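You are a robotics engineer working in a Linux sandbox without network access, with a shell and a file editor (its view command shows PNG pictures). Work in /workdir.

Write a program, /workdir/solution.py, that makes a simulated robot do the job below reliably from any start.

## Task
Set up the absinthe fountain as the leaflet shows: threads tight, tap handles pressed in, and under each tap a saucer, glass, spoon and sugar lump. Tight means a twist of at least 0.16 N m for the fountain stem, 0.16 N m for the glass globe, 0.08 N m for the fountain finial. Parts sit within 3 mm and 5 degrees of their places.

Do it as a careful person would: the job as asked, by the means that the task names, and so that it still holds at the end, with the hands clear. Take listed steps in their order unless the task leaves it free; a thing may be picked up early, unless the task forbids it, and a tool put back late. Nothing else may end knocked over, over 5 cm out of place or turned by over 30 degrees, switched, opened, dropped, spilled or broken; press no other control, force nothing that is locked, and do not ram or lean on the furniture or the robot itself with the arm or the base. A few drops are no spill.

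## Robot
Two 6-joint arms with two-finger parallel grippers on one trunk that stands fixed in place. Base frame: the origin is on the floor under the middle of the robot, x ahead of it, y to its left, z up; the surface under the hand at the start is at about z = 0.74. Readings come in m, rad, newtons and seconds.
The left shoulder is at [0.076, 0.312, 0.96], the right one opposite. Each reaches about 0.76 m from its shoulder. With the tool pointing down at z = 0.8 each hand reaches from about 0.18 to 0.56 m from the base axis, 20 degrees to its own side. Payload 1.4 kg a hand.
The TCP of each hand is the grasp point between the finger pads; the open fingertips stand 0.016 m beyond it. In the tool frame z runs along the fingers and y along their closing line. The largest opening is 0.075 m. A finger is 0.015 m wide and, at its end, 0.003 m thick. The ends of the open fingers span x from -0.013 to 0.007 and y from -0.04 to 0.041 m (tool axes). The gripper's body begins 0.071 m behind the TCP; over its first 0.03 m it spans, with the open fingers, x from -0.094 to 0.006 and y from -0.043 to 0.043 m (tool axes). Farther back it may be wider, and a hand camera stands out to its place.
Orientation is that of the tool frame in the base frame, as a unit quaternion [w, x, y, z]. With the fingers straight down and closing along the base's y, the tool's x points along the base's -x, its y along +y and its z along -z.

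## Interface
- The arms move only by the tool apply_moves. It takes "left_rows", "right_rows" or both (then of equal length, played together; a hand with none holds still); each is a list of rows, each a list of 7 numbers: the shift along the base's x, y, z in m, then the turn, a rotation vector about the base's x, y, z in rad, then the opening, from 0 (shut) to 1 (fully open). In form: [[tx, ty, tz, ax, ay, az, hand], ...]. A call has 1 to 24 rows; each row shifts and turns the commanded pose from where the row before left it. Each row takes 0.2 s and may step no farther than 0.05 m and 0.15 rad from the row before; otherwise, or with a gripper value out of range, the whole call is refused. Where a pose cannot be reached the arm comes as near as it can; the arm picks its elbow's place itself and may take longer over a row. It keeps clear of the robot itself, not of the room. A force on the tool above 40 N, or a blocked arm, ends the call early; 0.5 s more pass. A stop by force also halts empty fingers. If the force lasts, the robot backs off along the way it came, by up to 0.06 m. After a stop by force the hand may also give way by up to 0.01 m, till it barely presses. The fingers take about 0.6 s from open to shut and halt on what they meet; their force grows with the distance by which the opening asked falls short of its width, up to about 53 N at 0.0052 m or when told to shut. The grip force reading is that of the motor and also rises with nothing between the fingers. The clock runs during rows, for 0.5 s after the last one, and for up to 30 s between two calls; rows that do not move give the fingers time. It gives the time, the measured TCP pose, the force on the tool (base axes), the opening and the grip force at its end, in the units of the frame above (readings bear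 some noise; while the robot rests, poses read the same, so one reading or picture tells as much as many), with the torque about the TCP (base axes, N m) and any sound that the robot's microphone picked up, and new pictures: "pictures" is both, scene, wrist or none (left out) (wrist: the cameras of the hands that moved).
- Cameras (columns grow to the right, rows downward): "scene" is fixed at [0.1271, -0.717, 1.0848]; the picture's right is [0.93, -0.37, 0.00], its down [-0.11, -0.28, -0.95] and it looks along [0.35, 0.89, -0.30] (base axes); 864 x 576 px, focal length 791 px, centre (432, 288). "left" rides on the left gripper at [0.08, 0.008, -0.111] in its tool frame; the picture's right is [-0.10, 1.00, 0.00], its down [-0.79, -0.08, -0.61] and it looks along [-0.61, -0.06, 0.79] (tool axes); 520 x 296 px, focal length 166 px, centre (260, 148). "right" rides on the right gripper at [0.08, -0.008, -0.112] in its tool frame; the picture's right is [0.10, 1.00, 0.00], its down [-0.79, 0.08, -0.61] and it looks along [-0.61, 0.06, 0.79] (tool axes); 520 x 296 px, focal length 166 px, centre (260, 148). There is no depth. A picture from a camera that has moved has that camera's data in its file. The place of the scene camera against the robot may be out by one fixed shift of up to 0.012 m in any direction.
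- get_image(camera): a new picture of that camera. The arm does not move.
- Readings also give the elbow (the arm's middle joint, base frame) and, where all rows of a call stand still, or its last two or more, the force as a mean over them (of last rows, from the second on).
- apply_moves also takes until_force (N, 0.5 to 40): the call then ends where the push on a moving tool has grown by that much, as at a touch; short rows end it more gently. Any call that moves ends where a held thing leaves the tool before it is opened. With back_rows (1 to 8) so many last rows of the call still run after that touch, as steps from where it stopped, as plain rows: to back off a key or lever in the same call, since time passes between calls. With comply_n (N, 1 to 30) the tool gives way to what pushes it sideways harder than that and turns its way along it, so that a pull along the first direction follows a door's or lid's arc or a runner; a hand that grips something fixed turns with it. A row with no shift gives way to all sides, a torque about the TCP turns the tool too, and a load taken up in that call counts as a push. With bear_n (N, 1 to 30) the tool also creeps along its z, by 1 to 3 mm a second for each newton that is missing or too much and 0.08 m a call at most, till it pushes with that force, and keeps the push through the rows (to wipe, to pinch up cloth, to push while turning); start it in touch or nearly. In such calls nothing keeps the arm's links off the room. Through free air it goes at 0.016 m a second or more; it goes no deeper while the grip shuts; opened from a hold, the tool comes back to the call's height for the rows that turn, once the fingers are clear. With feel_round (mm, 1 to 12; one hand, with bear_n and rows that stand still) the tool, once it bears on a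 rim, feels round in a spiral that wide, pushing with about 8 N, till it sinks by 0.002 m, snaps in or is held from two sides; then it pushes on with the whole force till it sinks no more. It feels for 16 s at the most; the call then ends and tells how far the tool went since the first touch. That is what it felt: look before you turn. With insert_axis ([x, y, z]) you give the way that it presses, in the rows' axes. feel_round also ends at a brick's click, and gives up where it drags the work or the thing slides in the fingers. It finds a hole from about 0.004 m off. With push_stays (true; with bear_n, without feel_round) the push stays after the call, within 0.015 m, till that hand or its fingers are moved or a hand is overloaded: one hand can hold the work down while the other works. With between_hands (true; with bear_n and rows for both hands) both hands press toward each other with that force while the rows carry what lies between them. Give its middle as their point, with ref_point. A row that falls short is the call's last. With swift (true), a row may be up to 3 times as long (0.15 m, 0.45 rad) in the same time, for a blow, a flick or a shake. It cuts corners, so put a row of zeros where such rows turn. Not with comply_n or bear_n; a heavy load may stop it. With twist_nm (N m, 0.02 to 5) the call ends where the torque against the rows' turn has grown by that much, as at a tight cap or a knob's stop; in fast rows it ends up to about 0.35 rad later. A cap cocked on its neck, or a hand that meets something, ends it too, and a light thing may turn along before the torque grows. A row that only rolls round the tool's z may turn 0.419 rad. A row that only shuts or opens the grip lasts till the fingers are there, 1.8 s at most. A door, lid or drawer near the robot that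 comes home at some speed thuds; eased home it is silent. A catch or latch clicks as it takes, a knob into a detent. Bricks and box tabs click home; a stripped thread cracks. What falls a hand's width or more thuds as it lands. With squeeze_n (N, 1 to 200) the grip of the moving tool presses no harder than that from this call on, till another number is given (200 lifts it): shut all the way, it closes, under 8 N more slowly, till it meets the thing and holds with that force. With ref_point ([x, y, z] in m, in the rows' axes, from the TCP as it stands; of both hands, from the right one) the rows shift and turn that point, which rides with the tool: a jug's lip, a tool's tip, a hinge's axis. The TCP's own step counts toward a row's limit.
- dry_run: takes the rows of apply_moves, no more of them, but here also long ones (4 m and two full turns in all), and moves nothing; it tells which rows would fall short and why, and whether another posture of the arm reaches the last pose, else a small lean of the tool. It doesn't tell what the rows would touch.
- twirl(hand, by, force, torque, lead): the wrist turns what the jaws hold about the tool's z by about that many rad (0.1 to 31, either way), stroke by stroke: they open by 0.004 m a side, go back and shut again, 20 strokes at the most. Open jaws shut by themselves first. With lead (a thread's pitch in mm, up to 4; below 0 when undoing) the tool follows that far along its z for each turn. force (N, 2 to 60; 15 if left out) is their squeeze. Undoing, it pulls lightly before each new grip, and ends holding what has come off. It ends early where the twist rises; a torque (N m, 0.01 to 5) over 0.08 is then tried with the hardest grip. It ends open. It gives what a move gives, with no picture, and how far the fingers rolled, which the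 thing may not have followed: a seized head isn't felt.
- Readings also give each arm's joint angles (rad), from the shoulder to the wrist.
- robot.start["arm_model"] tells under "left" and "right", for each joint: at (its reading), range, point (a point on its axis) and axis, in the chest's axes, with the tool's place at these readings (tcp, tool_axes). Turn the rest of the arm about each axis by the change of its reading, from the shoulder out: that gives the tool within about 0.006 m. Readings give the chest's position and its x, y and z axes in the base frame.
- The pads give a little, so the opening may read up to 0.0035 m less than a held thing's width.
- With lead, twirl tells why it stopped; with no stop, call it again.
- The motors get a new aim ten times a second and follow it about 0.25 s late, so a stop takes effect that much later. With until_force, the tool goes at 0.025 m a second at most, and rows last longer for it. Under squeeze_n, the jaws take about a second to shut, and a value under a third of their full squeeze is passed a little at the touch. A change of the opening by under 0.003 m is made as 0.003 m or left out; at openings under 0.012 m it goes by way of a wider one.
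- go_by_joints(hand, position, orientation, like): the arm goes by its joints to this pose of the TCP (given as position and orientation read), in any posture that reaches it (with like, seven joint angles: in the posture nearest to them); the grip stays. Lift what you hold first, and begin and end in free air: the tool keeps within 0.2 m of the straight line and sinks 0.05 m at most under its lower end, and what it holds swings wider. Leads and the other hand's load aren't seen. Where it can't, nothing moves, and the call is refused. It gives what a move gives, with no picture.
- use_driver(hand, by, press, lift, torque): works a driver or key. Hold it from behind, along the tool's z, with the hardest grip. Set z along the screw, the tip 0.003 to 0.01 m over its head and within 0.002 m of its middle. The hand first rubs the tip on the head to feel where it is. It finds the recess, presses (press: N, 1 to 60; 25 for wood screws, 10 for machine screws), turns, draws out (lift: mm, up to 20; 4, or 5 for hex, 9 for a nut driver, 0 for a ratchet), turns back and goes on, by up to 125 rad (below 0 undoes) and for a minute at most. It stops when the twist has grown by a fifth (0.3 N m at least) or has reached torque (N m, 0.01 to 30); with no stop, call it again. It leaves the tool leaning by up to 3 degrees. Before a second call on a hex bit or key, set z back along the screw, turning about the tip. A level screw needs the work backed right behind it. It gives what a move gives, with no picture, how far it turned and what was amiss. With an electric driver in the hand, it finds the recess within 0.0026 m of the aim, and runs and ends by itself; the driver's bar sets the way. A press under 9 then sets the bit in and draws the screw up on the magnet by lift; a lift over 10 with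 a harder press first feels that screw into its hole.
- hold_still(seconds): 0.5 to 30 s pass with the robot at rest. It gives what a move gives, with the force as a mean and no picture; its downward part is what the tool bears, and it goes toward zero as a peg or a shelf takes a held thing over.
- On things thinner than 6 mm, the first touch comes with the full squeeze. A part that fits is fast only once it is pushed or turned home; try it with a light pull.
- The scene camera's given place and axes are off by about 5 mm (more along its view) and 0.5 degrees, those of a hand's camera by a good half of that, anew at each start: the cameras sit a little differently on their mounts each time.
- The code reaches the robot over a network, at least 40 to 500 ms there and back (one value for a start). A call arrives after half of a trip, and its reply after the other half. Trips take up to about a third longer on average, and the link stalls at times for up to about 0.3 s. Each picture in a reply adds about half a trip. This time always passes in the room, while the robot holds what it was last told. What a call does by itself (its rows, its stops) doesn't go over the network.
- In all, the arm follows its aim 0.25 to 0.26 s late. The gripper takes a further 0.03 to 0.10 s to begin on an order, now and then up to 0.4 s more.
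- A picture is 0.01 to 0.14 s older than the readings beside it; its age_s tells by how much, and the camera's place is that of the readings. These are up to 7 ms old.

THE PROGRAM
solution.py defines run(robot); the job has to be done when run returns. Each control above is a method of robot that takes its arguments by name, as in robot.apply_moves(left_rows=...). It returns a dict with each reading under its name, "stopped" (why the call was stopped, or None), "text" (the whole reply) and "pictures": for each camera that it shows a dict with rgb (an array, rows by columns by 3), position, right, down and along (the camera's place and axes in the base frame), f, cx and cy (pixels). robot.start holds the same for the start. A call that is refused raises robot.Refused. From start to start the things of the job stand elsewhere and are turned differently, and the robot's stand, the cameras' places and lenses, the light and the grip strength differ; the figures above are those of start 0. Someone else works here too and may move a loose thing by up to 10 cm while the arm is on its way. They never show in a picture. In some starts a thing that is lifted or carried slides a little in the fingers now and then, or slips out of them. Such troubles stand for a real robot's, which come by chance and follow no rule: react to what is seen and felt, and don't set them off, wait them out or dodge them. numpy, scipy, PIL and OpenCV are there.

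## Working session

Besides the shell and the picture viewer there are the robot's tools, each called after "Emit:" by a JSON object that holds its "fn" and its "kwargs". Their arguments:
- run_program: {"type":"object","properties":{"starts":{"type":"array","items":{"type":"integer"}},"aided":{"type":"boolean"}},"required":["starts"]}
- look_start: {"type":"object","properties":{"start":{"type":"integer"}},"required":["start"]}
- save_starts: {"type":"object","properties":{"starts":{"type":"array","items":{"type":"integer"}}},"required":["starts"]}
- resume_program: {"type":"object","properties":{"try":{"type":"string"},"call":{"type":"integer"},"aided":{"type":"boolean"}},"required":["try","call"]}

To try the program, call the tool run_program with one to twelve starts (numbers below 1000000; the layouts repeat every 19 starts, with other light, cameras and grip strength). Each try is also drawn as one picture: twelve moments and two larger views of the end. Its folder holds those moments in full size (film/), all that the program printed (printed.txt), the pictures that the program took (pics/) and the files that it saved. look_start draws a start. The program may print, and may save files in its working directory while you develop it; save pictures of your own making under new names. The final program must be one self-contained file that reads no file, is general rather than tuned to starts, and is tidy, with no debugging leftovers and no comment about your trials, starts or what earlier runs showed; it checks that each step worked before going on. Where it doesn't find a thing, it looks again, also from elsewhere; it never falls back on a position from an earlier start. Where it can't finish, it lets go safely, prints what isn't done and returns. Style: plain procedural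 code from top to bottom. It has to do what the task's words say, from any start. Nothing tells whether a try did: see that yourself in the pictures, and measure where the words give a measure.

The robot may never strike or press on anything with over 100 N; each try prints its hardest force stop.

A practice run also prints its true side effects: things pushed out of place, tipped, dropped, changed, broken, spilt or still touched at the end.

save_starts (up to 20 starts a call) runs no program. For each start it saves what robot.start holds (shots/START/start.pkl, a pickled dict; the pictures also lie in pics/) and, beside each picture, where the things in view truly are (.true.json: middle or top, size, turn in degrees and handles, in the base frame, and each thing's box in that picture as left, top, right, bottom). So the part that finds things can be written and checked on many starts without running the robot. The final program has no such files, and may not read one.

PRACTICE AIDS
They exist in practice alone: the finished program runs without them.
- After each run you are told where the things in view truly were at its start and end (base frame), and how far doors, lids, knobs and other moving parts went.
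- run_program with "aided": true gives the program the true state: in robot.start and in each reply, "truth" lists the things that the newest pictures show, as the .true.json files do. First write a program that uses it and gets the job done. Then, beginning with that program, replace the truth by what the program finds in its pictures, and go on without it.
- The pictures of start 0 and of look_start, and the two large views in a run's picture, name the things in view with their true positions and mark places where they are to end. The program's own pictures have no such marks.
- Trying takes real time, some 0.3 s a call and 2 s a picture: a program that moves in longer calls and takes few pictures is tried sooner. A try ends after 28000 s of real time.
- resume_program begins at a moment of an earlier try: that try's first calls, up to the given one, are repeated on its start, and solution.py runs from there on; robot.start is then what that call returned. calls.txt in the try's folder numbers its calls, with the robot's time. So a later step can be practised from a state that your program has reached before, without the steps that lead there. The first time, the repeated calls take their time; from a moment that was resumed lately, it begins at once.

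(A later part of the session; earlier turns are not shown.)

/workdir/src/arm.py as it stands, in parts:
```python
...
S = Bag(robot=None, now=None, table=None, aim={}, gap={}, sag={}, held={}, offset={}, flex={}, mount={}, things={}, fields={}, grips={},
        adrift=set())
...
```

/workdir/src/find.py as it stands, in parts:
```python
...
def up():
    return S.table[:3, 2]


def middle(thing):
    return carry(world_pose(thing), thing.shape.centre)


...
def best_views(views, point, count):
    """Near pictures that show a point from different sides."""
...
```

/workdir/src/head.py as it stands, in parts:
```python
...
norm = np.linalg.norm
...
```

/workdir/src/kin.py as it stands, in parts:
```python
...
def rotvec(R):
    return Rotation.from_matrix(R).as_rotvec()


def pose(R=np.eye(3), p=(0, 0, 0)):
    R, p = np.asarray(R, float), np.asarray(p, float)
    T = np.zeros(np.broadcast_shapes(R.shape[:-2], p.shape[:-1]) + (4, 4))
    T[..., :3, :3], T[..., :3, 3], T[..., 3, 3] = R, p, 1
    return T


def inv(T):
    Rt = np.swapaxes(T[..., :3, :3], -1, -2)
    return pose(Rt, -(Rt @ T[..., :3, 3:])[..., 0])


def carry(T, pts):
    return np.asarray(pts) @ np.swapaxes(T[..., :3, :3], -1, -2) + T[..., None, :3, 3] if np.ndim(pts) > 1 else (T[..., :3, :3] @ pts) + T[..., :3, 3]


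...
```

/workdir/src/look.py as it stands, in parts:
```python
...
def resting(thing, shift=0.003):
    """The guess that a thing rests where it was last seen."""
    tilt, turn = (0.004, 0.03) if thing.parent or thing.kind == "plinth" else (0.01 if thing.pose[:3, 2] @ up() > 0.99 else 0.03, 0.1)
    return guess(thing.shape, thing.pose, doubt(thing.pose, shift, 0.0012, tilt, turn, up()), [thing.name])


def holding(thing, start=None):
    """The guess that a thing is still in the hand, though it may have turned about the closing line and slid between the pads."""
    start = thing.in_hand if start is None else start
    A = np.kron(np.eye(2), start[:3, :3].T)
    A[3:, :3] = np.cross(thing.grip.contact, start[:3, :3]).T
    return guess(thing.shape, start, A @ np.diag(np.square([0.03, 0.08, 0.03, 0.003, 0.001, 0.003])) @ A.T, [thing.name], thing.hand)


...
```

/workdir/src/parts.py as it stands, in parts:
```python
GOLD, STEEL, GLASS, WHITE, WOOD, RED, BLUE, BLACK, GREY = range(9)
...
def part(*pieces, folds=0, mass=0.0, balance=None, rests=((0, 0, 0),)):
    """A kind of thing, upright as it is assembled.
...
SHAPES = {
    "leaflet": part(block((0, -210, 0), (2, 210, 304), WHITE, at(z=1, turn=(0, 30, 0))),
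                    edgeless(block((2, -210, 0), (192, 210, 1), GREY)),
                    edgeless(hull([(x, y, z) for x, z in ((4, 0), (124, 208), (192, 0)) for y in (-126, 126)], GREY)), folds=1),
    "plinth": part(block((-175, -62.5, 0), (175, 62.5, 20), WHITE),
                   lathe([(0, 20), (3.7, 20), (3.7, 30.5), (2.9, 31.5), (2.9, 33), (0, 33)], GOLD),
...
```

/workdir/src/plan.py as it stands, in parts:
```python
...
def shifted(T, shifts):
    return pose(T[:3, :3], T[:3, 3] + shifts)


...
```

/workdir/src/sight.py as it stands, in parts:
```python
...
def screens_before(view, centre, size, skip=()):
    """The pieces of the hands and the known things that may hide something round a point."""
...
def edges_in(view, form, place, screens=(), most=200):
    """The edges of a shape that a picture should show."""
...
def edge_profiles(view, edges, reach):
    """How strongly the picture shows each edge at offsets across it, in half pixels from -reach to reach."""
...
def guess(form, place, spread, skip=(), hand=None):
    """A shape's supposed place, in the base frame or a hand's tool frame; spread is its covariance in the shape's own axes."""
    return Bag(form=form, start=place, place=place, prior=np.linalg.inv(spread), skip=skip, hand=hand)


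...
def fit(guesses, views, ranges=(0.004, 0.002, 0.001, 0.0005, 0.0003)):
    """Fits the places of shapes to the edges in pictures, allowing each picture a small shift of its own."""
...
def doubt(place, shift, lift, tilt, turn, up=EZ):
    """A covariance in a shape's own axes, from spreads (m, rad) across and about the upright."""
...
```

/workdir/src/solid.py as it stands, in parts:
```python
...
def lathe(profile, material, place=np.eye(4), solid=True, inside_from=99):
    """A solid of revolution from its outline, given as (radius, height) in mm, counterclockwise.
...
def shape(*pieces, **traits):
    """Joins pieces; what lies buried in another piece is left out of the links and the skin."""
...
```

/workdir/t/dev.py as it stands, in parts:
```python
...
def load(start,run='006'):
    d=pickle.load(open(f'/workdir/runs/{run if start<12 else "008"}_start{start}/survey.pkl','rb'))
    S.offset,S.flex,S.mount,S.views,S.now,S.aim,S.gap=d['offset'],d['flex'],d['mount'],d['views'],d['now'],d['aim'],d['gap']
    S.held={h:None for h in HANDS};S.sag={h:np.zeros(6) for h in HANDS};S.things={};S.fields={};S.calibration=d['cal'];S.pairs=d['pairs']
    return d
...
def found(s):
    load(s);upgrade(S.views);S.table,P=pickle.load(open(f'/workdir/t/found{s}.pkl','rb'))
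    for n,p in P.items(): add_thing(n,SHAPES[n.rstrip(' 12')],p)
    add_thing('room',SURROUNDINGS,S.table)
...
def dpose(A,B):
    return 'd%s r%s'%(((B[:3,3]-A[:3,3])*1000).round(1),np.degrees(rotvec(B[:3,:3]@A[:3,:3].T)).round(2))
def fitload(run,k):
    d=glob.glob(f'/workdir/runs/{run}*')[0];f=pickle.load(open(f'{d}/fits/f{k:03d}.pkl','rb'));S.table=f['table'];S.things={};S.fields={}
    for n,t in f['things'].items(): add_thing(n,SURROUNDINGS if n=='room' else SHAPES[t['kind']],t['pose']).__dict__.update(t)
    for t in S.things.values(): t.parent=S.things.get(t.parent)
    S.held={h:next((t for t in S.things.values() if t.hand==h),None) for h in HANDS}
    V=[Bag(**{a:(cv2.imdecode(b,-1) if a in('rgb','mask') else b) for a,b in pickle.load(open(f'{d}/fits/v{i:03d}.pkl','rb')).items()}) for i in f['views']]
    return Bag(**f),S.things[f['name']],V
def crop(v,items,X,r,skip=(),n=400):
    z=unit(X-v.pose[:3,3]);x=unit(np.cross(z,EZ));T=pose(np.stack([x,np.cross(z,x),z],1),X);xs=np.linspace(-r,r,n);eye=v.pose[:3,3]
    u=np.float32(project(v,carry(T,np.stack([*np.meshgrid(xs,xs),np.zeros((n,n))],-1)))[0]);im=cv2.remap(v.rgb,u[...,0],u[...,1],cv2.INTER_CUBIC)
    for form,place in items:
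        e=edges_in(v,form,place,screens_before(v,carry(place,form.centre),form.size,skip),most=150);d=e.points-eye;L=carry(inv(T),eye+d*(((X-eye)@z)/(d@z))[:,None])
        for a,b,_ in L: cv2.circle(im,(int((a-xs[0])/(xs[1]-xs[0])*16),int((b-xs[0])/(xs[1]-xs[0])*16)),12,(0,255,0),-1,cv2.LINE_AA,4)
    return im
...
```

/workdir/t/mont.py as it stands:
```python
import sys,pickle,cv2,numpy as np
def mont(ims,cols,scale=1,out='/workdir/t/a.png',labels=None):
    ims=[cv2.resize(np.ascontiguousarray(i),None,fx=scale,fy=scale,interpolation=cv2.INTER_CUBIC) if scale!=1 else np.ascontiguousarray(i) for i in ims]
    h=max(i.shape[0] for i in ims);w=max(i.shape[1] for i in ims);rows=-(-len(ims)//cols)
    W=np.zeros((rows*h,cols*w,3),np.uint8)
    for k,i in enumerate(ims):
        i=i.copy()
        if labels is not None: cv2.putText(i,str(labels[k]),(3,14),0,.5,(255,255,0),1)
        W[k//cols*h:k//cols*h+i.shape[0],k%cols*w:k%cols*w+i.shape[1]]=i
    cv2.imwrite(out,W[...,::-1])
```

View /workdir/t/a.png

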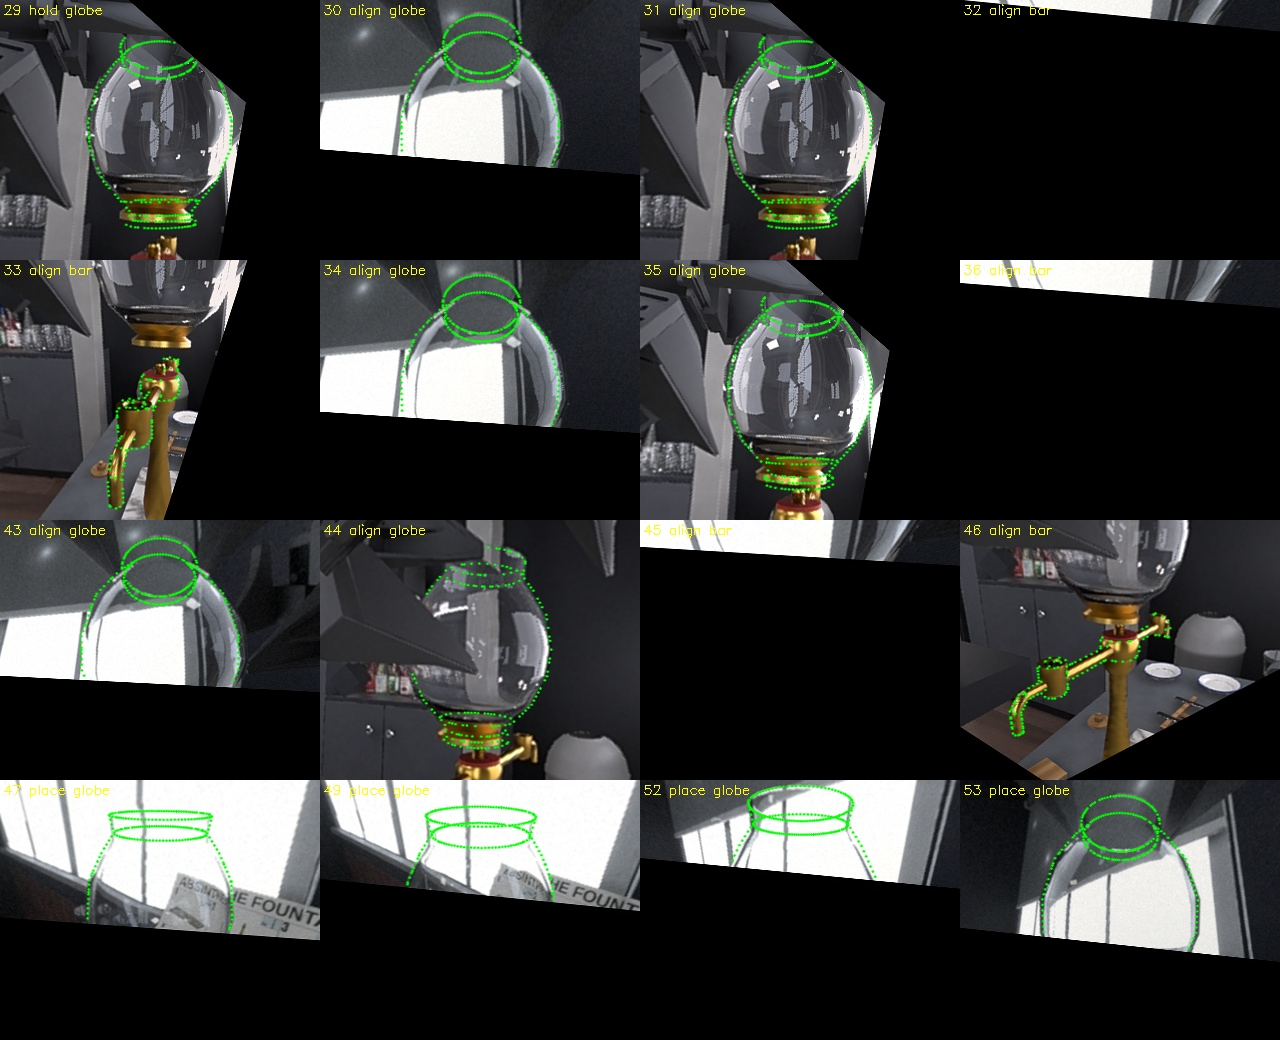

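```bash
cd /workdir; cat t/dev.py | head -120
```

```text
import os
os.environ['OPENBLAS_NUM_THREADS']='1'
import sys,pickle,time,glob,json
sys.path.insert(0,'/workdir/t')
for _m in open('/workdir/src/ORDER').read().split():
    exec(compile(open(f'/workdir/src/{_m}.py').read(),f'/workdir/src/{_m}.py','exec'))
from mont import mont
np.set_printoptions(precision=3,suppress=True,linewidth=200)
def reset():
    for h in HANDS: S.offset[h]=np.zeros(6);S.flex[h]=USUAL_FLEX.copy();S.mount[h]=nominal_mount(h);S.held[h]=None
def truth(start):
    out={}
    for c in ['scene','left','right']:
        for t in json.load(open(f'/workdir/shots/{start%19}/pics/000_{c}.true.json'))['things']:
            out[(t['name'],tuple(t['centre']))]=t
    return list(out.values())
def load(start,run='006'):
    d=pickle.load(open(f'/workdir/runs/{run if start<12 else "008"}_start{start}/survey.pkl','rb'))
    S.offset,S.flex,S.mount,S.views,S.now,S.aim,S.gap=d['offset'],d['flex'],d['mount'],d['views'],d['now'],d['aim'],d['gap']
    S.held={h:None for h in HANDS};S.sag={h:np.zeros(6) for h in HANDS};S.things={};S.fields={};S.calibration=d['cal'];S.pairs=d['pairs']
    return d
def cloud():
    P=S.pairs;V=S.views
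    first=np.cumsum([0]+[len(v.spots) for v in V[:30]]);spots=np.concatenate([v.spots for v in V[:30]]);T=np.array([v.pose for v in V])
    a=np.einsum('nij,nj->ni',T[P[:,0],:3,:3],spots[first[P[:,0]]+P[:,1]]);b=np.einsum('nij,nj->ni',T[P[:,2],:3,:3],spots[first[P[:,2]]+P[:,3]])
    ca,cb=T[P[:,0],:3,3],T[P[:,2],:3,3];n=np.cross(a,b);nn=(n*n).sum(1)
    ta=(np.cross(cb-ca,b)*n).sum(1)/nn;tb=(np.cross(cb-ca,a)*n).sum(1)/nn
    ok=(nn>0.3**2)&(ta>0.05)&(tb>0.05)&(ta<.6)&(tb<.6)
    return ((ca+a*ta[:,None]+cb+b*tb[:,None])/2)[ok]
def rectify(v,T,xs,ys):
    G=np.stack([*np.meshgrid(xs,ys),np.zeros((len(ys),len(xs)))],-1)
    u,d=project(v,G@T[:3,:3].T+T[:3,3]);u=np.float32(u);u[d<.02]=-99
    return cv2.remap(v.rgb,u[...,0],u[...,1],cv2.INTER_CUBIC),cv2.remap(1-hand_mask(v),u[...,0],u[...,1],cv2.INTER_NEAREST)>0,d
def ortho(views,T,xs,ys):
    A=[]
    for v in views:
        im,ok,d=rectify(v,T,xs,ys);A.append(np.where((ok&(d<.5))[...,None],np.float32(im),np.nan))
    import warnings;warnings.simplefilter('ignore')
    return np.uint8(np.nan_to_num(np.nanmedian(A,0)))
def grid(im,xs,ys,step,every=1):
    im=np.ascontiguousarray(im);ov=im.copy()
    for ax,vals in enumerate((xs,ys)):
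        for k in range(int(np.ceil(min(vals)/step)),int(np.floor(max(vals)/step))+1):
            p=int(round((k*step-vals[0])/(vals[1]-vals[0])))
            cv2.line(ov,*([(p,0),(p,9999)] if ax==0 else [(0,p),(9999,p)]),(0,255,255) if k%every==0 else (0,140,140),1)
            if k%every==0: cv2.putText(im,'%g'%round(k*step*1000),(p+2,10) if ax==0 else (0,p-2),0,.38,(255,255,0),1);cv2.putText(ov,'%g'%round(k*step*1000),(p+2,10) if ax==0 else (0,p-2),0,.38,(255,255,0),1)
    return cv2.addWeighted(im,.7,ov,.3,0)
def close():
    load(0);return pickle.load(open('/workdir/runs/007_start0/close.pkl','rb'))
def facing(v,X,up=EZ):
    z=unit(X-v.pose[:3,3]);x=unit(np.cross(z,up));return pose(np.stack([x,np.cross(z,x),z],1),X)
def upgrade(V):
    for v in V:
        if hasattr(v,'tools'): v.mask=hand_mask(v);continue
        P=v.pose.copy();T=v.tool.copy();q=v.q.copy()
        v.time=1.0;v.gaps={v.hand:v.gap,other(v.hand):.075};v.facing=rest_joints(other(v.hand))-S.offset[other(v.hand)];v.facing_torque=np.zeros(6)
        place_view(v);v.pose,v.tool,v.q=P,T,q;v.tools[v.hand]=T;prepare(v)
    return V
def overlay(v,items,X,r,size=380,aspect=.76,up=EZ,skip=()):
    T=facing(v,X,up);xs=np.linspace(-r,r,size);k=int(size*(1-aspect)/2);ys=xs[k:size-k];im=rectify(v,T,xs,ys)[0];eye=v.pose[:3,3]
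    for form,place in items:
        e=edges_in(v,form,place,screens_before(v,carry(place,form.centre),form.size,skip),most=600);d=e.points-eye;P=eye+d*(((X-eye)@T[:3,2])/(d@T[:3,2]))[:,None];L=carry(inv(T),P)
        for (x,y,_),o in zip(L,e.outline): cv2.circle(im,(int((x-xs[0])/(xs[1]-xs[0])*16),int((y-ys[0])/(xs[1]-xs[0])*16)),12,(0,255,0) if o else (255,0,255),-1,cv2.LINE_AA,4)
    return im
def found(s):
    load(s);upgrade(S.views);S.table,P=pickle.load(open(f'/workdir/t/found{s}.pkl','rb'))
    for n,p in P.items(): add_thing(n,SHAPES[n.rstrip(' 12')],p)
    add_thing('room',SURROUNDINGS,S.table)
def topview(scale=450,extra=()):
    im=np.full((int(.75*scale),int(1.45*scale),3),30,np.uint8);px=lambda P:np.int32(np.c_[(.98-P[:,1])*scale,(.88-P[:,0])*scale])
    cv2.fillConvexPoly(im,cv2.convexHull(px(carry(S.table,TABLE.corners))),(70,75,85))
    for h in HANDS:
        for r in (.5,.6,.7): cv2.circle(im,tuple(px(np.array([[.06,.3*SIDE[h]]]))[0]),int(r*scale),(0,110,0) if h=='left' else (110,0,0),1)
    col={GOLD:(230,180,0),STEEL:(170,190,200),GLASS:(90,200,230),WHITE:(235,235,235),WOOD:(150,100,60),RED:(255,0,0),BLUE:(0,0,255),BLACK:(0,0,0),GREY:(120,120,120)}
    A=[(carry(t.pose,t.shape.skin),t.shape.paints) for t in S.things.values() if t.kind in SHAPES]+[(P,np.full(len(P),RED)) for P in extra]
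    P=np.concatenate([a for a,_ in A]);M=np.concatenate([m for _,m in A]);o=np.argsort(P[:,2])
    for (u,v),m in zip(px(P[o]),M[o]): cv2.circle(im,(int(u),int(v)),0,col[m],-1)
    return im
def state(run,cp):
    d=pickle.load(open(f'/workdir/runs/{run}/cp_{cp}.pkl','rb'));things=d.pop('things');held=d.pop('held');S.__dict__.update(d);S.things={}
    for n,t in things.items(): add_thing(n,SURROUNDINGS if n=='room' else SHAPES[n.rstrip(' 12')],t['pose']).__dict__.update(t)
    S.held={h:S.things.get(n) for h,n in held.items()}
    C=pickle.load(open(f'/workdir/runs/{run}/calls.pkl','rb'));S.now=[c[3] for c in C if c[0]<=S.count and c[1]!='get_image'][-1]
    S.views=pickle.load(open(f'/workdir/runs/{run}/views.pkl','rb'));return S.views
def dpose(A,B):
    return 'd%s r%s'%(((B[:3,3]-A[:3,3])*1000).round(1),np.degrees(rotvec(B[:3,:3]@A[:3,:3].T)).round(2))
def fitload(run,k):
    d=glob.glob(f'/workdir/runs/{run}*')[0];f=pickle.load(open(f'{d}/fits/f{k:03d}.pkl','rb'));S.table=f['table'];S.things={};S.fields={}
    for n,t in f['things'].items(): add_thing(n,SURROUNDINGS if n=='room' else SHAPES[t['kind']],t['pose']).__dict__.update(t)
    for t in S.things.values(): t.parent=S.things.get(t.parent)
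    S.held={h:next((t for t in S.things.values() if t.hand==h),None) for h in HANDS}
    V=[Bag(**{a:(cv2.imdecode(b,-1) if a in('rgb','mask') else b) for a,b in pickle.load(open(f'{d}/fits/v{i:03d}.pkl','rb')).items()}) for i in f['views']]
    return Bag(**f),S.things[f['name']],V
def crop(v,items,X,r,skip=(),n=400):
    z=unit(X-v.pose[:3,3]);x=unit(np.cross(z,EZ));T=pose(np.stack([x,np.cross(z,x),z],1),X);xs=np.linspace(-r,r,n);eye=v.pose[:3,3]
    u=np.float32(project(v,carry(T,np.stack([*np.meshgrid(xs,xs),np.zeros((n,n))],-1)))[0]);im=cv2.remap(v.rgb,u[...,0],u[...,1],cv2.INTER_CUBIC)
    for form,place in items:
        e=edges_in(v,form,place,screens_before(v,carry(place,form.centre),form.size,skip),most=150);d=e.points-eye;L=carry(inv(T),eye+d*(((X-eye)@z)/(d@z))[:,None])
        for a,b,_ in L: cv2.circle(im,(int((a-xs[0])/(xs[1]-xs[0])*16),int((b-xs[0])/(xs[1]-xs[0])*16)),12,(0,255,0),-1,cv2.LINE_AA,4)
    return im
def note(*a): pass
def log(*a): print(*a)
```

```bash
cd /workdir; cat > t/a1.py <<'E'
exec(open('/workdir/t/dev.py').read())
ims=[]
for k in (34,43):
    f,th,V=fitload('026_start3',k)
    for v in V:
        P=v.tools[f.hand]@f.place
        ims.append(crop(v,[(th.shape,P)],carry(P,th.shape.centre),.085,['globe'],480))
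        print(k,v.hand,v.pose[:3,3],P[:3,3],P[:3,2])
    ims.append(V[1].rgb[:, :480].copy())
mont([cv2.copyMakeBorder(i,0,480-i.shape[0],0,0,0) for i in ims],3,1,'/workdir/t/a.png')
E
python3 t/a1.py
```

```text
34 left [0.336 0.256 1.053] [0.443 0.278 1.002] [ 0.015 -0.016  1.   ]
34 right [0.464 0.084 1.03 ] [0.443 0.278 1.002] [ 0.015 -0.016  1.   ]
43 left [0.335 0.256 1.051] [0.44  0.276 1.002] [0.043 0.013 0.999]
43 right [0.556 0.064 1.058] [0.44  0.276 1.002] [0.043 0.013 0.999]
```

View /workdir/t/a.png

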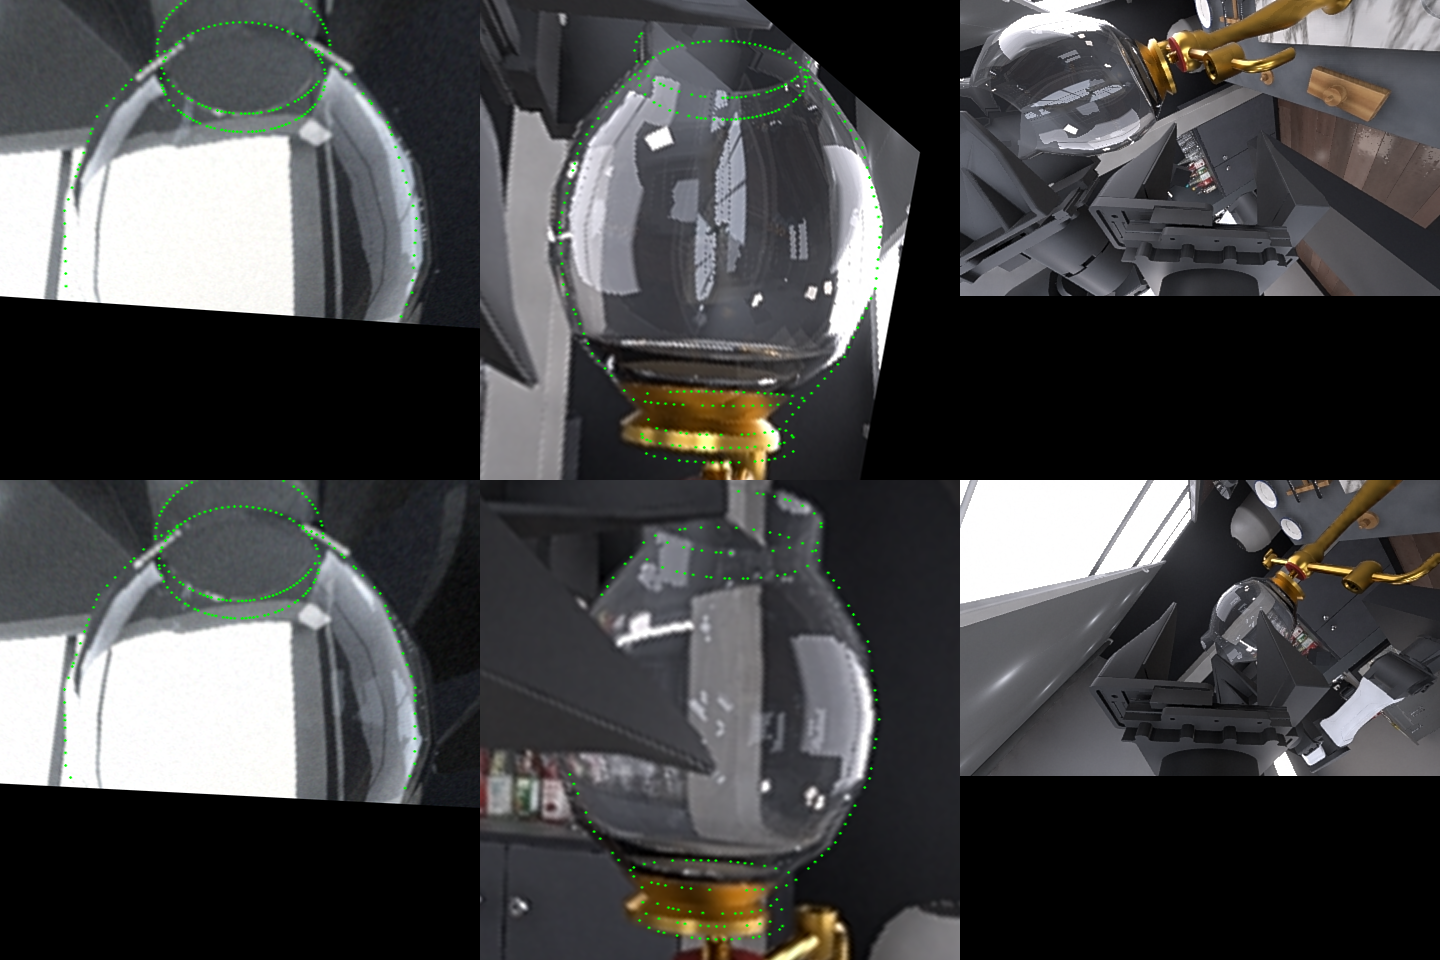

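```bash
cd /workdir; cat > t/a2.py <<'E'
exec(open('/workdir/t/dev.py').read())
FOOT=part(SHAPES['globe'].pieces[0])
def prof(v,form,P,name,zs):
    e=edges_in(v,form,P,screens_before(v,carry(P,form.centre),form.size,[name]),most=400)
    if len(e.points)<20: return {}
    s,c=edge_profiles(v,e,16);z=carry(inv(P),e.points)[:,2]*1000
    off=(np.arange(s.shape[1])-(s.shape[1]-1)/2)/2
    mm=np.arange(-8,6.1,.5);out={}
    side=np.abs((e.normals@P[:3,2]))<.85
    for a,b in zip(zs,zs[1:]):
        k=np.nonzero((z>=a)&(z<b)&e.outline&(e.materials==GLASS)&side)[0]
        out[a]=[np.interp(mm,off*e.depth[i]/v.f*1000,s[i]) for i in k]
    return out
zs=[16,30,52,72,98,116,129,141];tot={a:[] for a in zs[:-1]};ims=[]
for s in range(19):
    found(s);th=S.things['globe']
    if th.pose[2,2]<.99: continue
    V=best_views(S.views,middle(th),10)
    r=fit([guess(FOOT,th.pose,doubt(th.pose,.003,.001,.002,.01,up()),['globe'])],V)
    print(s,dpose(th.pose,r.place),'%.2f'%r.support)
    for v in V[:6]:
        if norm(v.pose[:3,3]-middle(th))<.3:
            for a,L in prof(v,th.shape,r.place,'globe',zs).items(): tot[a]+=L
    ims.append(crop(V[0],[(th.shape,r.place)],middle(th),.085,['globe'],320))
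print(np.arange(-8,6.1,.5))
for a,L in tot.items(): print(a,len(L),(np.mean(L,0)*100).astype(int))
mont(ims[:12],4,1,'/workdir/t/a.png')
E
python3 t/a2.py
```

```text
1 d[ 0.3 -0.5  0.6] r[-0.01 -0.01  0.  ] 0.30
3 d[-0.6 -0.1  0.6] r[ 0.01 -0.03  0.  ] 0.36
6 d[-0.9 -0.3  0.9] r[-0.01 -0.02 -0.  ] 0.34
8 d[-0.   0.5  0.6] r[ 0.   -0.02  0.  ] 0.34
[-8.  -7.5 -7.  -6.5 -6.  -5.5 -5.  -4.5 -4.  -3.5 -3.  -2.5 -2.  -1.5 -1.  -0.5  0.   0.5  1.   1.5  2.   2.5  3.   3.5  4.   4.5  5.   5.5  6. ]
16 0 -9223372036854775808
30 0 -9223372036854775808
52 0 -9223372036854775808
72 0 -9223372036854775808
98 0 -9223372036854775808
116 0 -9223372036854775808
129 0 -9223372036854775808
numpy/_core/fromnumeric.py:3860: RuntimeWarning: Mean of empty slice.
  return _methods._mean(a, axis=axis, dtype=dtype,
numpy/_core/_methods.py:144: RuntimeWarning: invalid value encountered in scalar divide
  ret = ret.dtype.type(ret / rcount)
/workdir/t/a2.py:26: RuntimeWarning: invalid value encountered in cast
  for a,L in tot.items(): print(a,len(L),(np.mean(L,0)*100).astype(int))
```

View /workdir/t/a.png

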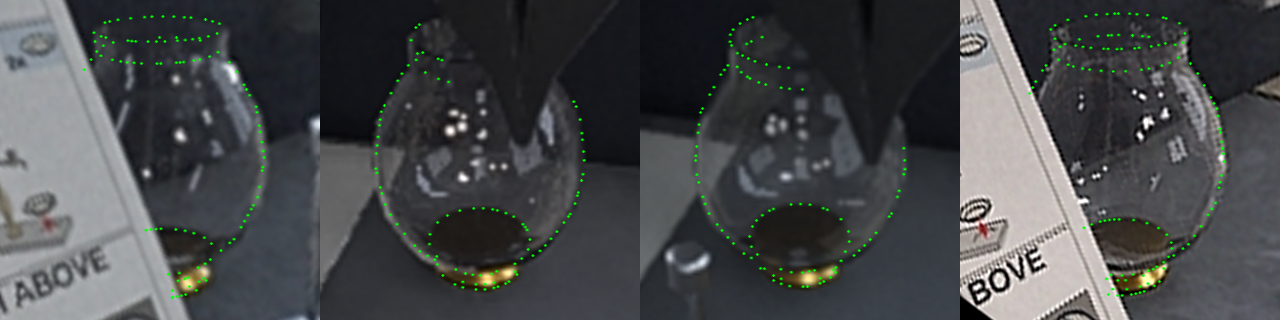

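```bash
cd /workdir; cat > t/a3.py <<'E'
exec(open('/workdir/t/dev.py').read())
FOOT=part(SHAPES['globe'].pieces[0])
G2=part(SHAPES['globe'].pieces[0],lathe([(29, 16), (42, 30), (52.5, 52), (55, 72), (50.5, 98), (40.5, 116), (31, 129), (33, 140), (30, 140),
                         (28, 128), (37.5,114.5),(47.3, 97), (51.7, 72), (49.3,53),(39.5, 32), (28, 20)], GLASS))
f0,th0,_=fitload('026_start3',28);H0=f0.start;contact=th0.grip.contact;ims=[]
for k in (30,34,39,43):
    f,th,V=fitload('026_start3',k);bar=S.things['bar'];T=V[0].tools['left']
    print(k,'was',(f.place[:3,3]-H0[:3,3])*1000@T[:3,:3].T)
    for name,form in (('foot',FOOT),('old',SHAPES['globe']),('g2',G2)):
        th.shape=form;best=None
        for d in ((0,0,0),(.004,0,0),(-.004,0,0),(0,0,.005),(0,0,-.005)):
            g=holding(th,H0);g.place=shifted(g.place,np.array(d));b=resting(bar);fit([g,b],V,(0.005,0.003,0.002,0.001,0.0005,0.0003))
            if d==(0,0,0): print('   ',name,'plain',((g.place[:3,3]-H0[:3,3])*1000@T[:3,:3].T).round(1),g.each.round(2))
            if not best or g.support>best[0].support: best=g,b
        g,b=best;print('   ',name,'best ',((g.place[:3,3]-H0[:3,3])*1000@T[:3,:3].T).round(1),np.degrees(rotvec(T[:3,:3]@g.place[:3,:3]@H0[:3,:3].T@T[:3,:3].T)).round(1),g.each.round(2),'bar',dpose(bar.pose,b.place))
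        if k in(34,43) and name!='old':
            for v in V: P=v.tools['left']@g.place;ims.append(crop(v,[(G2,P)],carry(P,G2.centre),.085,['globe'],360))
mont(ims,4,1,'/workdir/t/a.png')
E
python3 t/a3.py
```

```text
30 was [ 6.488  6.252 -0.177]
    foot plain [ 1.4 -0.6  2.7] [0.   0.51]
    foot best  [ 1.4 -0.6  2.7] [-0.4  0.3  0. ] [0.   0.51] bar d[-1.  -0.3 -0.3] r[-0.02 -0.    0.16]
    old plain [3.5 4.1 0. ] [0.25 0.18]
    old best  [4.3 1.3 1.7] [-0.  -0.7  0. ] [0.22 0.25] bar d[-0.9 -0.3 -0.4] r[-0.02 -0.    0.15]
    g2 plain [1.6 1.9 0.2] [0.24 0.21]
    g2 best  [ 0.6  1.9 -0.7] [ 0.8 -0.2 -0. ] [0.24 0.22] bar d[-0.8 -0.3 -0.1] r[-0.02 -0.01  0.11]
34 was [ 6.656  7.349 -0.205]
    foot plain [ 1.6 -1.4  2.7] [0.   0.44]
    foot best  [ 1.6 -1.5  2.7] [-0.8  0.1  0. ] [0.   0.44] bar d[-0.4  0.  -0.3] r[ 0.02 -0.01  0.06]
    old plain [ 2.3  3.7 -0.3] [0.25 0.2 ]
    old best  [ 2.3  3.7 -0.3] [ 1.4 -0.4 -0.1] [0.25 0.2 ] bar d[-0.3  0.1 -0. ] r[ 0.01 -0.01  0.11]
    g2 plain [1.3 1.6 0.2] [0.23 0.2 ]
    g2 best  [1.3 1.  1.5] [ 0.4 -0.5 -0. ] [0.21 0.22] bar d[-0.1 -0.1 -0.3] r[ 0.01 -0.02  0.02]
39 was [6.651 6.901 0.646]
    foot plain [ 2.3 -0.8  2.8] [0.   0.38]
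    foot best  [0.8 0.4 2.8] [ 0.  0. -0.] [0.   0.39] bar d[-0.9 -0.2 -0.2] r[-0.03  0.   -0.23]
    old plain [ 0.9  1.9 -0.6] [0.22 0.23]
    old best  [0.6 2.4 2.1] [ 0.8  0.1 -0.1] [0.19 0.3 ] bar d[-1.  -0.2 -0.3] r[-0.03  0.   -0.25]
    g2 plain [1.4 0.7 1.6] [0.21 0.27]
    g2 best  [2.3 0.9 2.2] [ 0.2 -0.8  0. ] [0.21 0.3 ] bar d[-0.7 -0.2 -0.2] r[-0.02  0.   -0.28]
43 was [3.359 6.211 0.988]
    foot plain [ 1.5 -0.4  2.8] [0.   0.41]
    foot best  [ 0.3 -0.6  2.8] [-0.5  0.4 -0. ] [0.   0.41] bar d[-0.5 -0.1 -0.1] r[-0.03 -0.    0.14]
    old plain [-1.2  1.5 -0.7] [0.24 0.23]
    old best  [ 0.5  1.3 -1.6] [ 0.3  0.  -0. ] [0.24 0.24] bar d[-0.6 -0.   0. ] r[-0.01 -0.    0.19]
    g2 plain [-1.5  1.4  0.4] [0.22 0.22]
    g2 best  [-1.4  1.3 -0.7] [ 0.4  1.1 -0.1] [0.23 0.26] bar d[-0.7  0.   0.2] r[-0.01 -0.    0.21]
```

View /workdir/t/a.png

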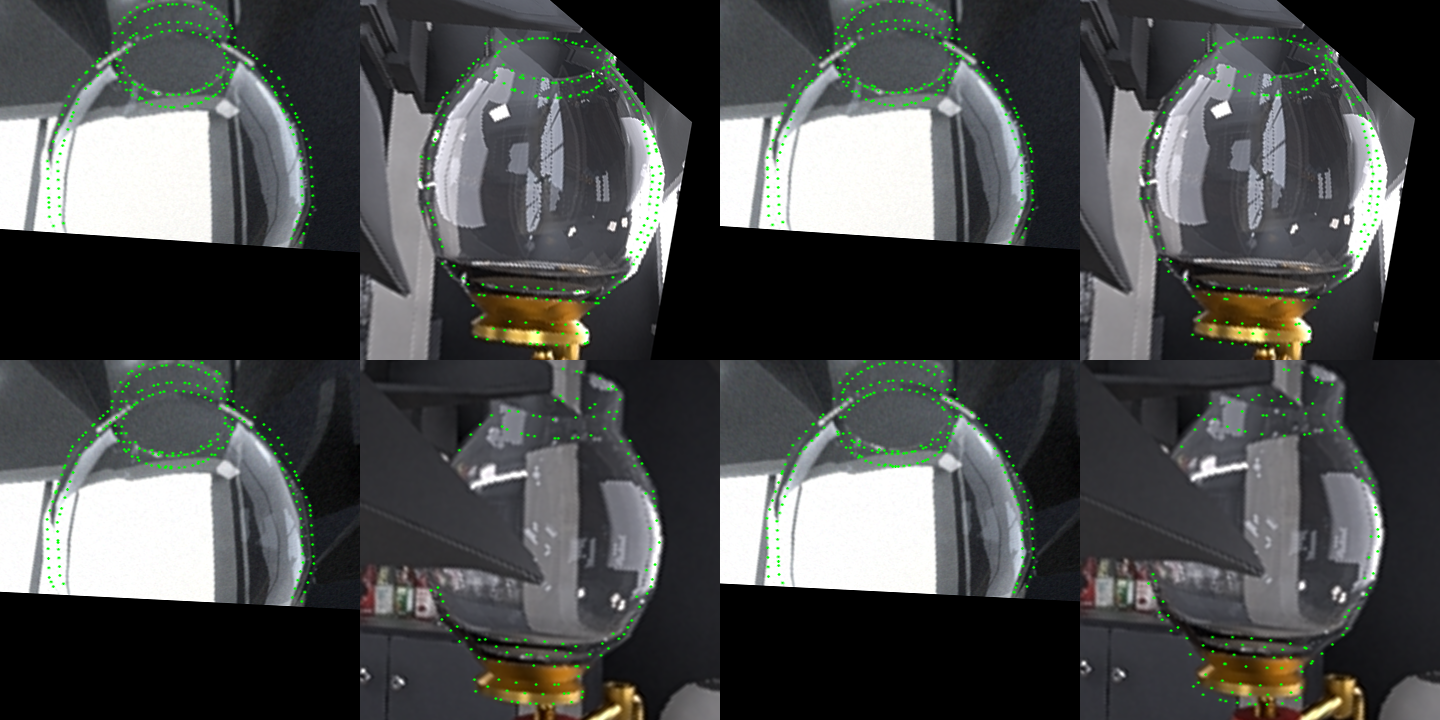

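```bash
cd /workdir; ls runs/026_start3/film runs/026_start3/pics | tr '\n' ' ' | cut -c1-1500; echo; cat > t/a4.py <<'E'
exec(open('/workdir/t/dev.py').read())
C=pickle.load(open('/workdir/runs/026_start3/calls.pkl','rb'))
for c in C:
    if 1300<c[3].get('clock',0)<1360 and c[1]=='apply_moves':
        r=c[3];print(c[0],'%.0f'%r['clock'],len(c[2].get('left_rows',[])),np.round(r['left_position'],3),np.round(r['left_force'],1),np.round(r['left_moment'],2),r['left_finger_gap'],r['left_grip_force'])
E
python3 t/a4.py
```

```text
runs/026_start3/film: 00_0s.png 01_52s.png 02_90s.png 03_147s.png 04_209s.png 05_328s.png 06_459s.png 07_670s.png 08_792s.png 09_982s.png 10_1156s.png 11_1409s.png  runs/026_start3/pics: 312_right.json 312_right.png 317_left.json 317_left.png 320_left.json 320_left.png 325_left.json 325_left.png 333_left.json 333_left.png 340_left.json 340_left.png 341_right.json 341_right.png 347_left.json 347_left.png 348_right.json 348_right.png 371_left.json 371_left.png 372_right.json 372_right.png 377_left.json 377_left.png 378_right.json 378_right.png 385_left.json 385_left.png 387_right.json 387_right.png 393_left.json 393_left.png 401_left.json 401_left.png 409_left.json 409_left.png 415_left.json 415_left.png 416_right.json 416_right.png 425_left.json 425_left.png 426_right.json 426_right.png 445_left.json 445_left.png 446_right.json 446_right.png 451_left.json 451_left.png 452_right.json 452_right.png 477_left.json 477_left.png 482_left.json 482_left.png 486_left.json 486_left.png 491_left.json 491_left.png 497_left.json 497_left.png 501_left.json 501_left.png 505_left.json 505_left.png 509_left.json 509_left.png 513_left.json 513_left.png 518_left.json 518_left.png 521_left.json 521_left.png 525_left.json 525_left.png 530_left.json 530_left.png 534_left.json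 534_left.png 539_left.json 539_left.png 542_left.json 542_left.png 545_left.json 545_left.png 549_left.json 549_left.png 553_left.json 553_left.png 556_left.json 556_left.png 563_left.json 563_left.png 650_left.json 650_left.p

558 1300 3 [0.442 0.282 1.128] [-0.1 -0.5  0.3] [-0.02 -0.03  0.  ] 0.0749 0.0
559 1305 21 [0.439 0.272 1.13 ] [0.4 0.6 0.2] [ 0.    0.07 -0.04] 0.0749 0.1
560 1306 2 [0.44  0.272 1.13 ] [0. 1. 0.] [0.02 0.   0.  ] 0.0749 0.0
561 1308 3 [0.44  0.272 1.13 ] [ 0.4 -1.1  0.7] [0.02 0.06 0.05] 0.0667 17.4
562 1314 23 [0.441 0.282 1.129] [-0.1 -1.7  2.1] [-0.16  0.27  0.08] 0.0667 16.6
563 1315 1 [0.441 0.282 1.129] [ 0.4 -2.6  2.3] [-0.22  0.25  0.03] 0.0667 17.1
564 1316 1 [0.441 0.282 1.129] [ 0.8 -2.   2.5] [-0.28  0.22  0.01] 0.0667 16.8
565 1317 3 [0.442 0.282 1.129] [ 1.2 -1.8  3. ] [-0.34  0.28  0.08] 0.0667 17.2
566 1319 3 [0.442 0.285 1.129] [-0.1  0.2  0.8] [-0.01  0.02  0.03] 0.0749 0.1
567 1324 21 [0.44  0.272 1.126] [-1.3  0.4  0.1] [ 0.01  0.07 -0.05] 0.0749 0.0
568 1325 2 [0.44  0.271 1.129] [ 1.2 -0.3 -0.8] [-0.01  0.01  0.02] 0.0749 0.1
569 1327 3 [0.44  0.271 1.129] [0.1 0.  0.6] [ 0.   -0.02  0.05] 0.0665 16.9
570 1332 23 [0.43  0.275 1.127] [-7.  -2.8  1.5] [-0.08  0.09  0.64] 0.0636 17.8
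571 1333 1 [0.43  0.275 1.127] [-6.9 -1.9  0.8] [-0.08  0.01  0.54] 0.0636 17.7
572 1334 1 [0.43  0.275 1.127] [-6.4 -2.4  0.6] [-0.05  0.04  0.5 ] 0.0636 16.9
573 1335 3 [0.431 0.275 1.128] [-6.3 -3.8 -0.1] [ 0.02 -0.01  0.52] 0.0636 17.3
574 1337 3 [0.433 0.276 1.128] [-2.9 -3.   0.9] [-0.09  0.07  0.11] 0.0749 2.1
575 1342 21 [0.426 0.298 1.131] [-0.4  6.7  1.8] [ 0.04  0.01 -0.27] 0.0749 1.8
576 1344 6 [0.424 0.301 1.131] [ 0.1 -0.6 -0.4] [ 0.   -0.02  0.02] 0.0746 0.1
577 1346 3 [0.421 0.304 1.132] [-0.2  0.7  0.2] [-0.05  0.02  0.04] 0.0643 16.7
578 1350 14 [0.442 0.292 1.134] [ 2.5 -0.1 -1.1] [ 0.05 -0.17  0.67] 0.0624 17.5
579 1351 1 [0.442 0.292 1.134] [ 3.7 -1.   0.5] [ 0.01 -0.11  0.55] 0.0624 16.8
580 1352 1 [0.442 0.292 1.134] [ 3.1  0.5 -0.2] [ 0.   -0.13  0.54] 0.0624 17.0
581 1353 4 [0.442 0.292 1.134] [ 2.2 -0.3 -0.8] [ 0.06 -0.05  0.48] 0.0624 17.1
582 1355 3 [0.44  0.285 1.135] [0.6 0.7 1. ] [-0.01 -0.01 -0.02] 0.0749 0.1
583 1358 12 [0.426 0.298 1.13 ] [-3.1  9.2 -0.3] [ 0.01 -0.01 -0.31] 0.0749 0.0
584 1359 3 [0.426 0.298 1.13 ] [-2.7  9.2 -0.1] [ 0.02  0.01 -0.25] 0.0749 0.2
```

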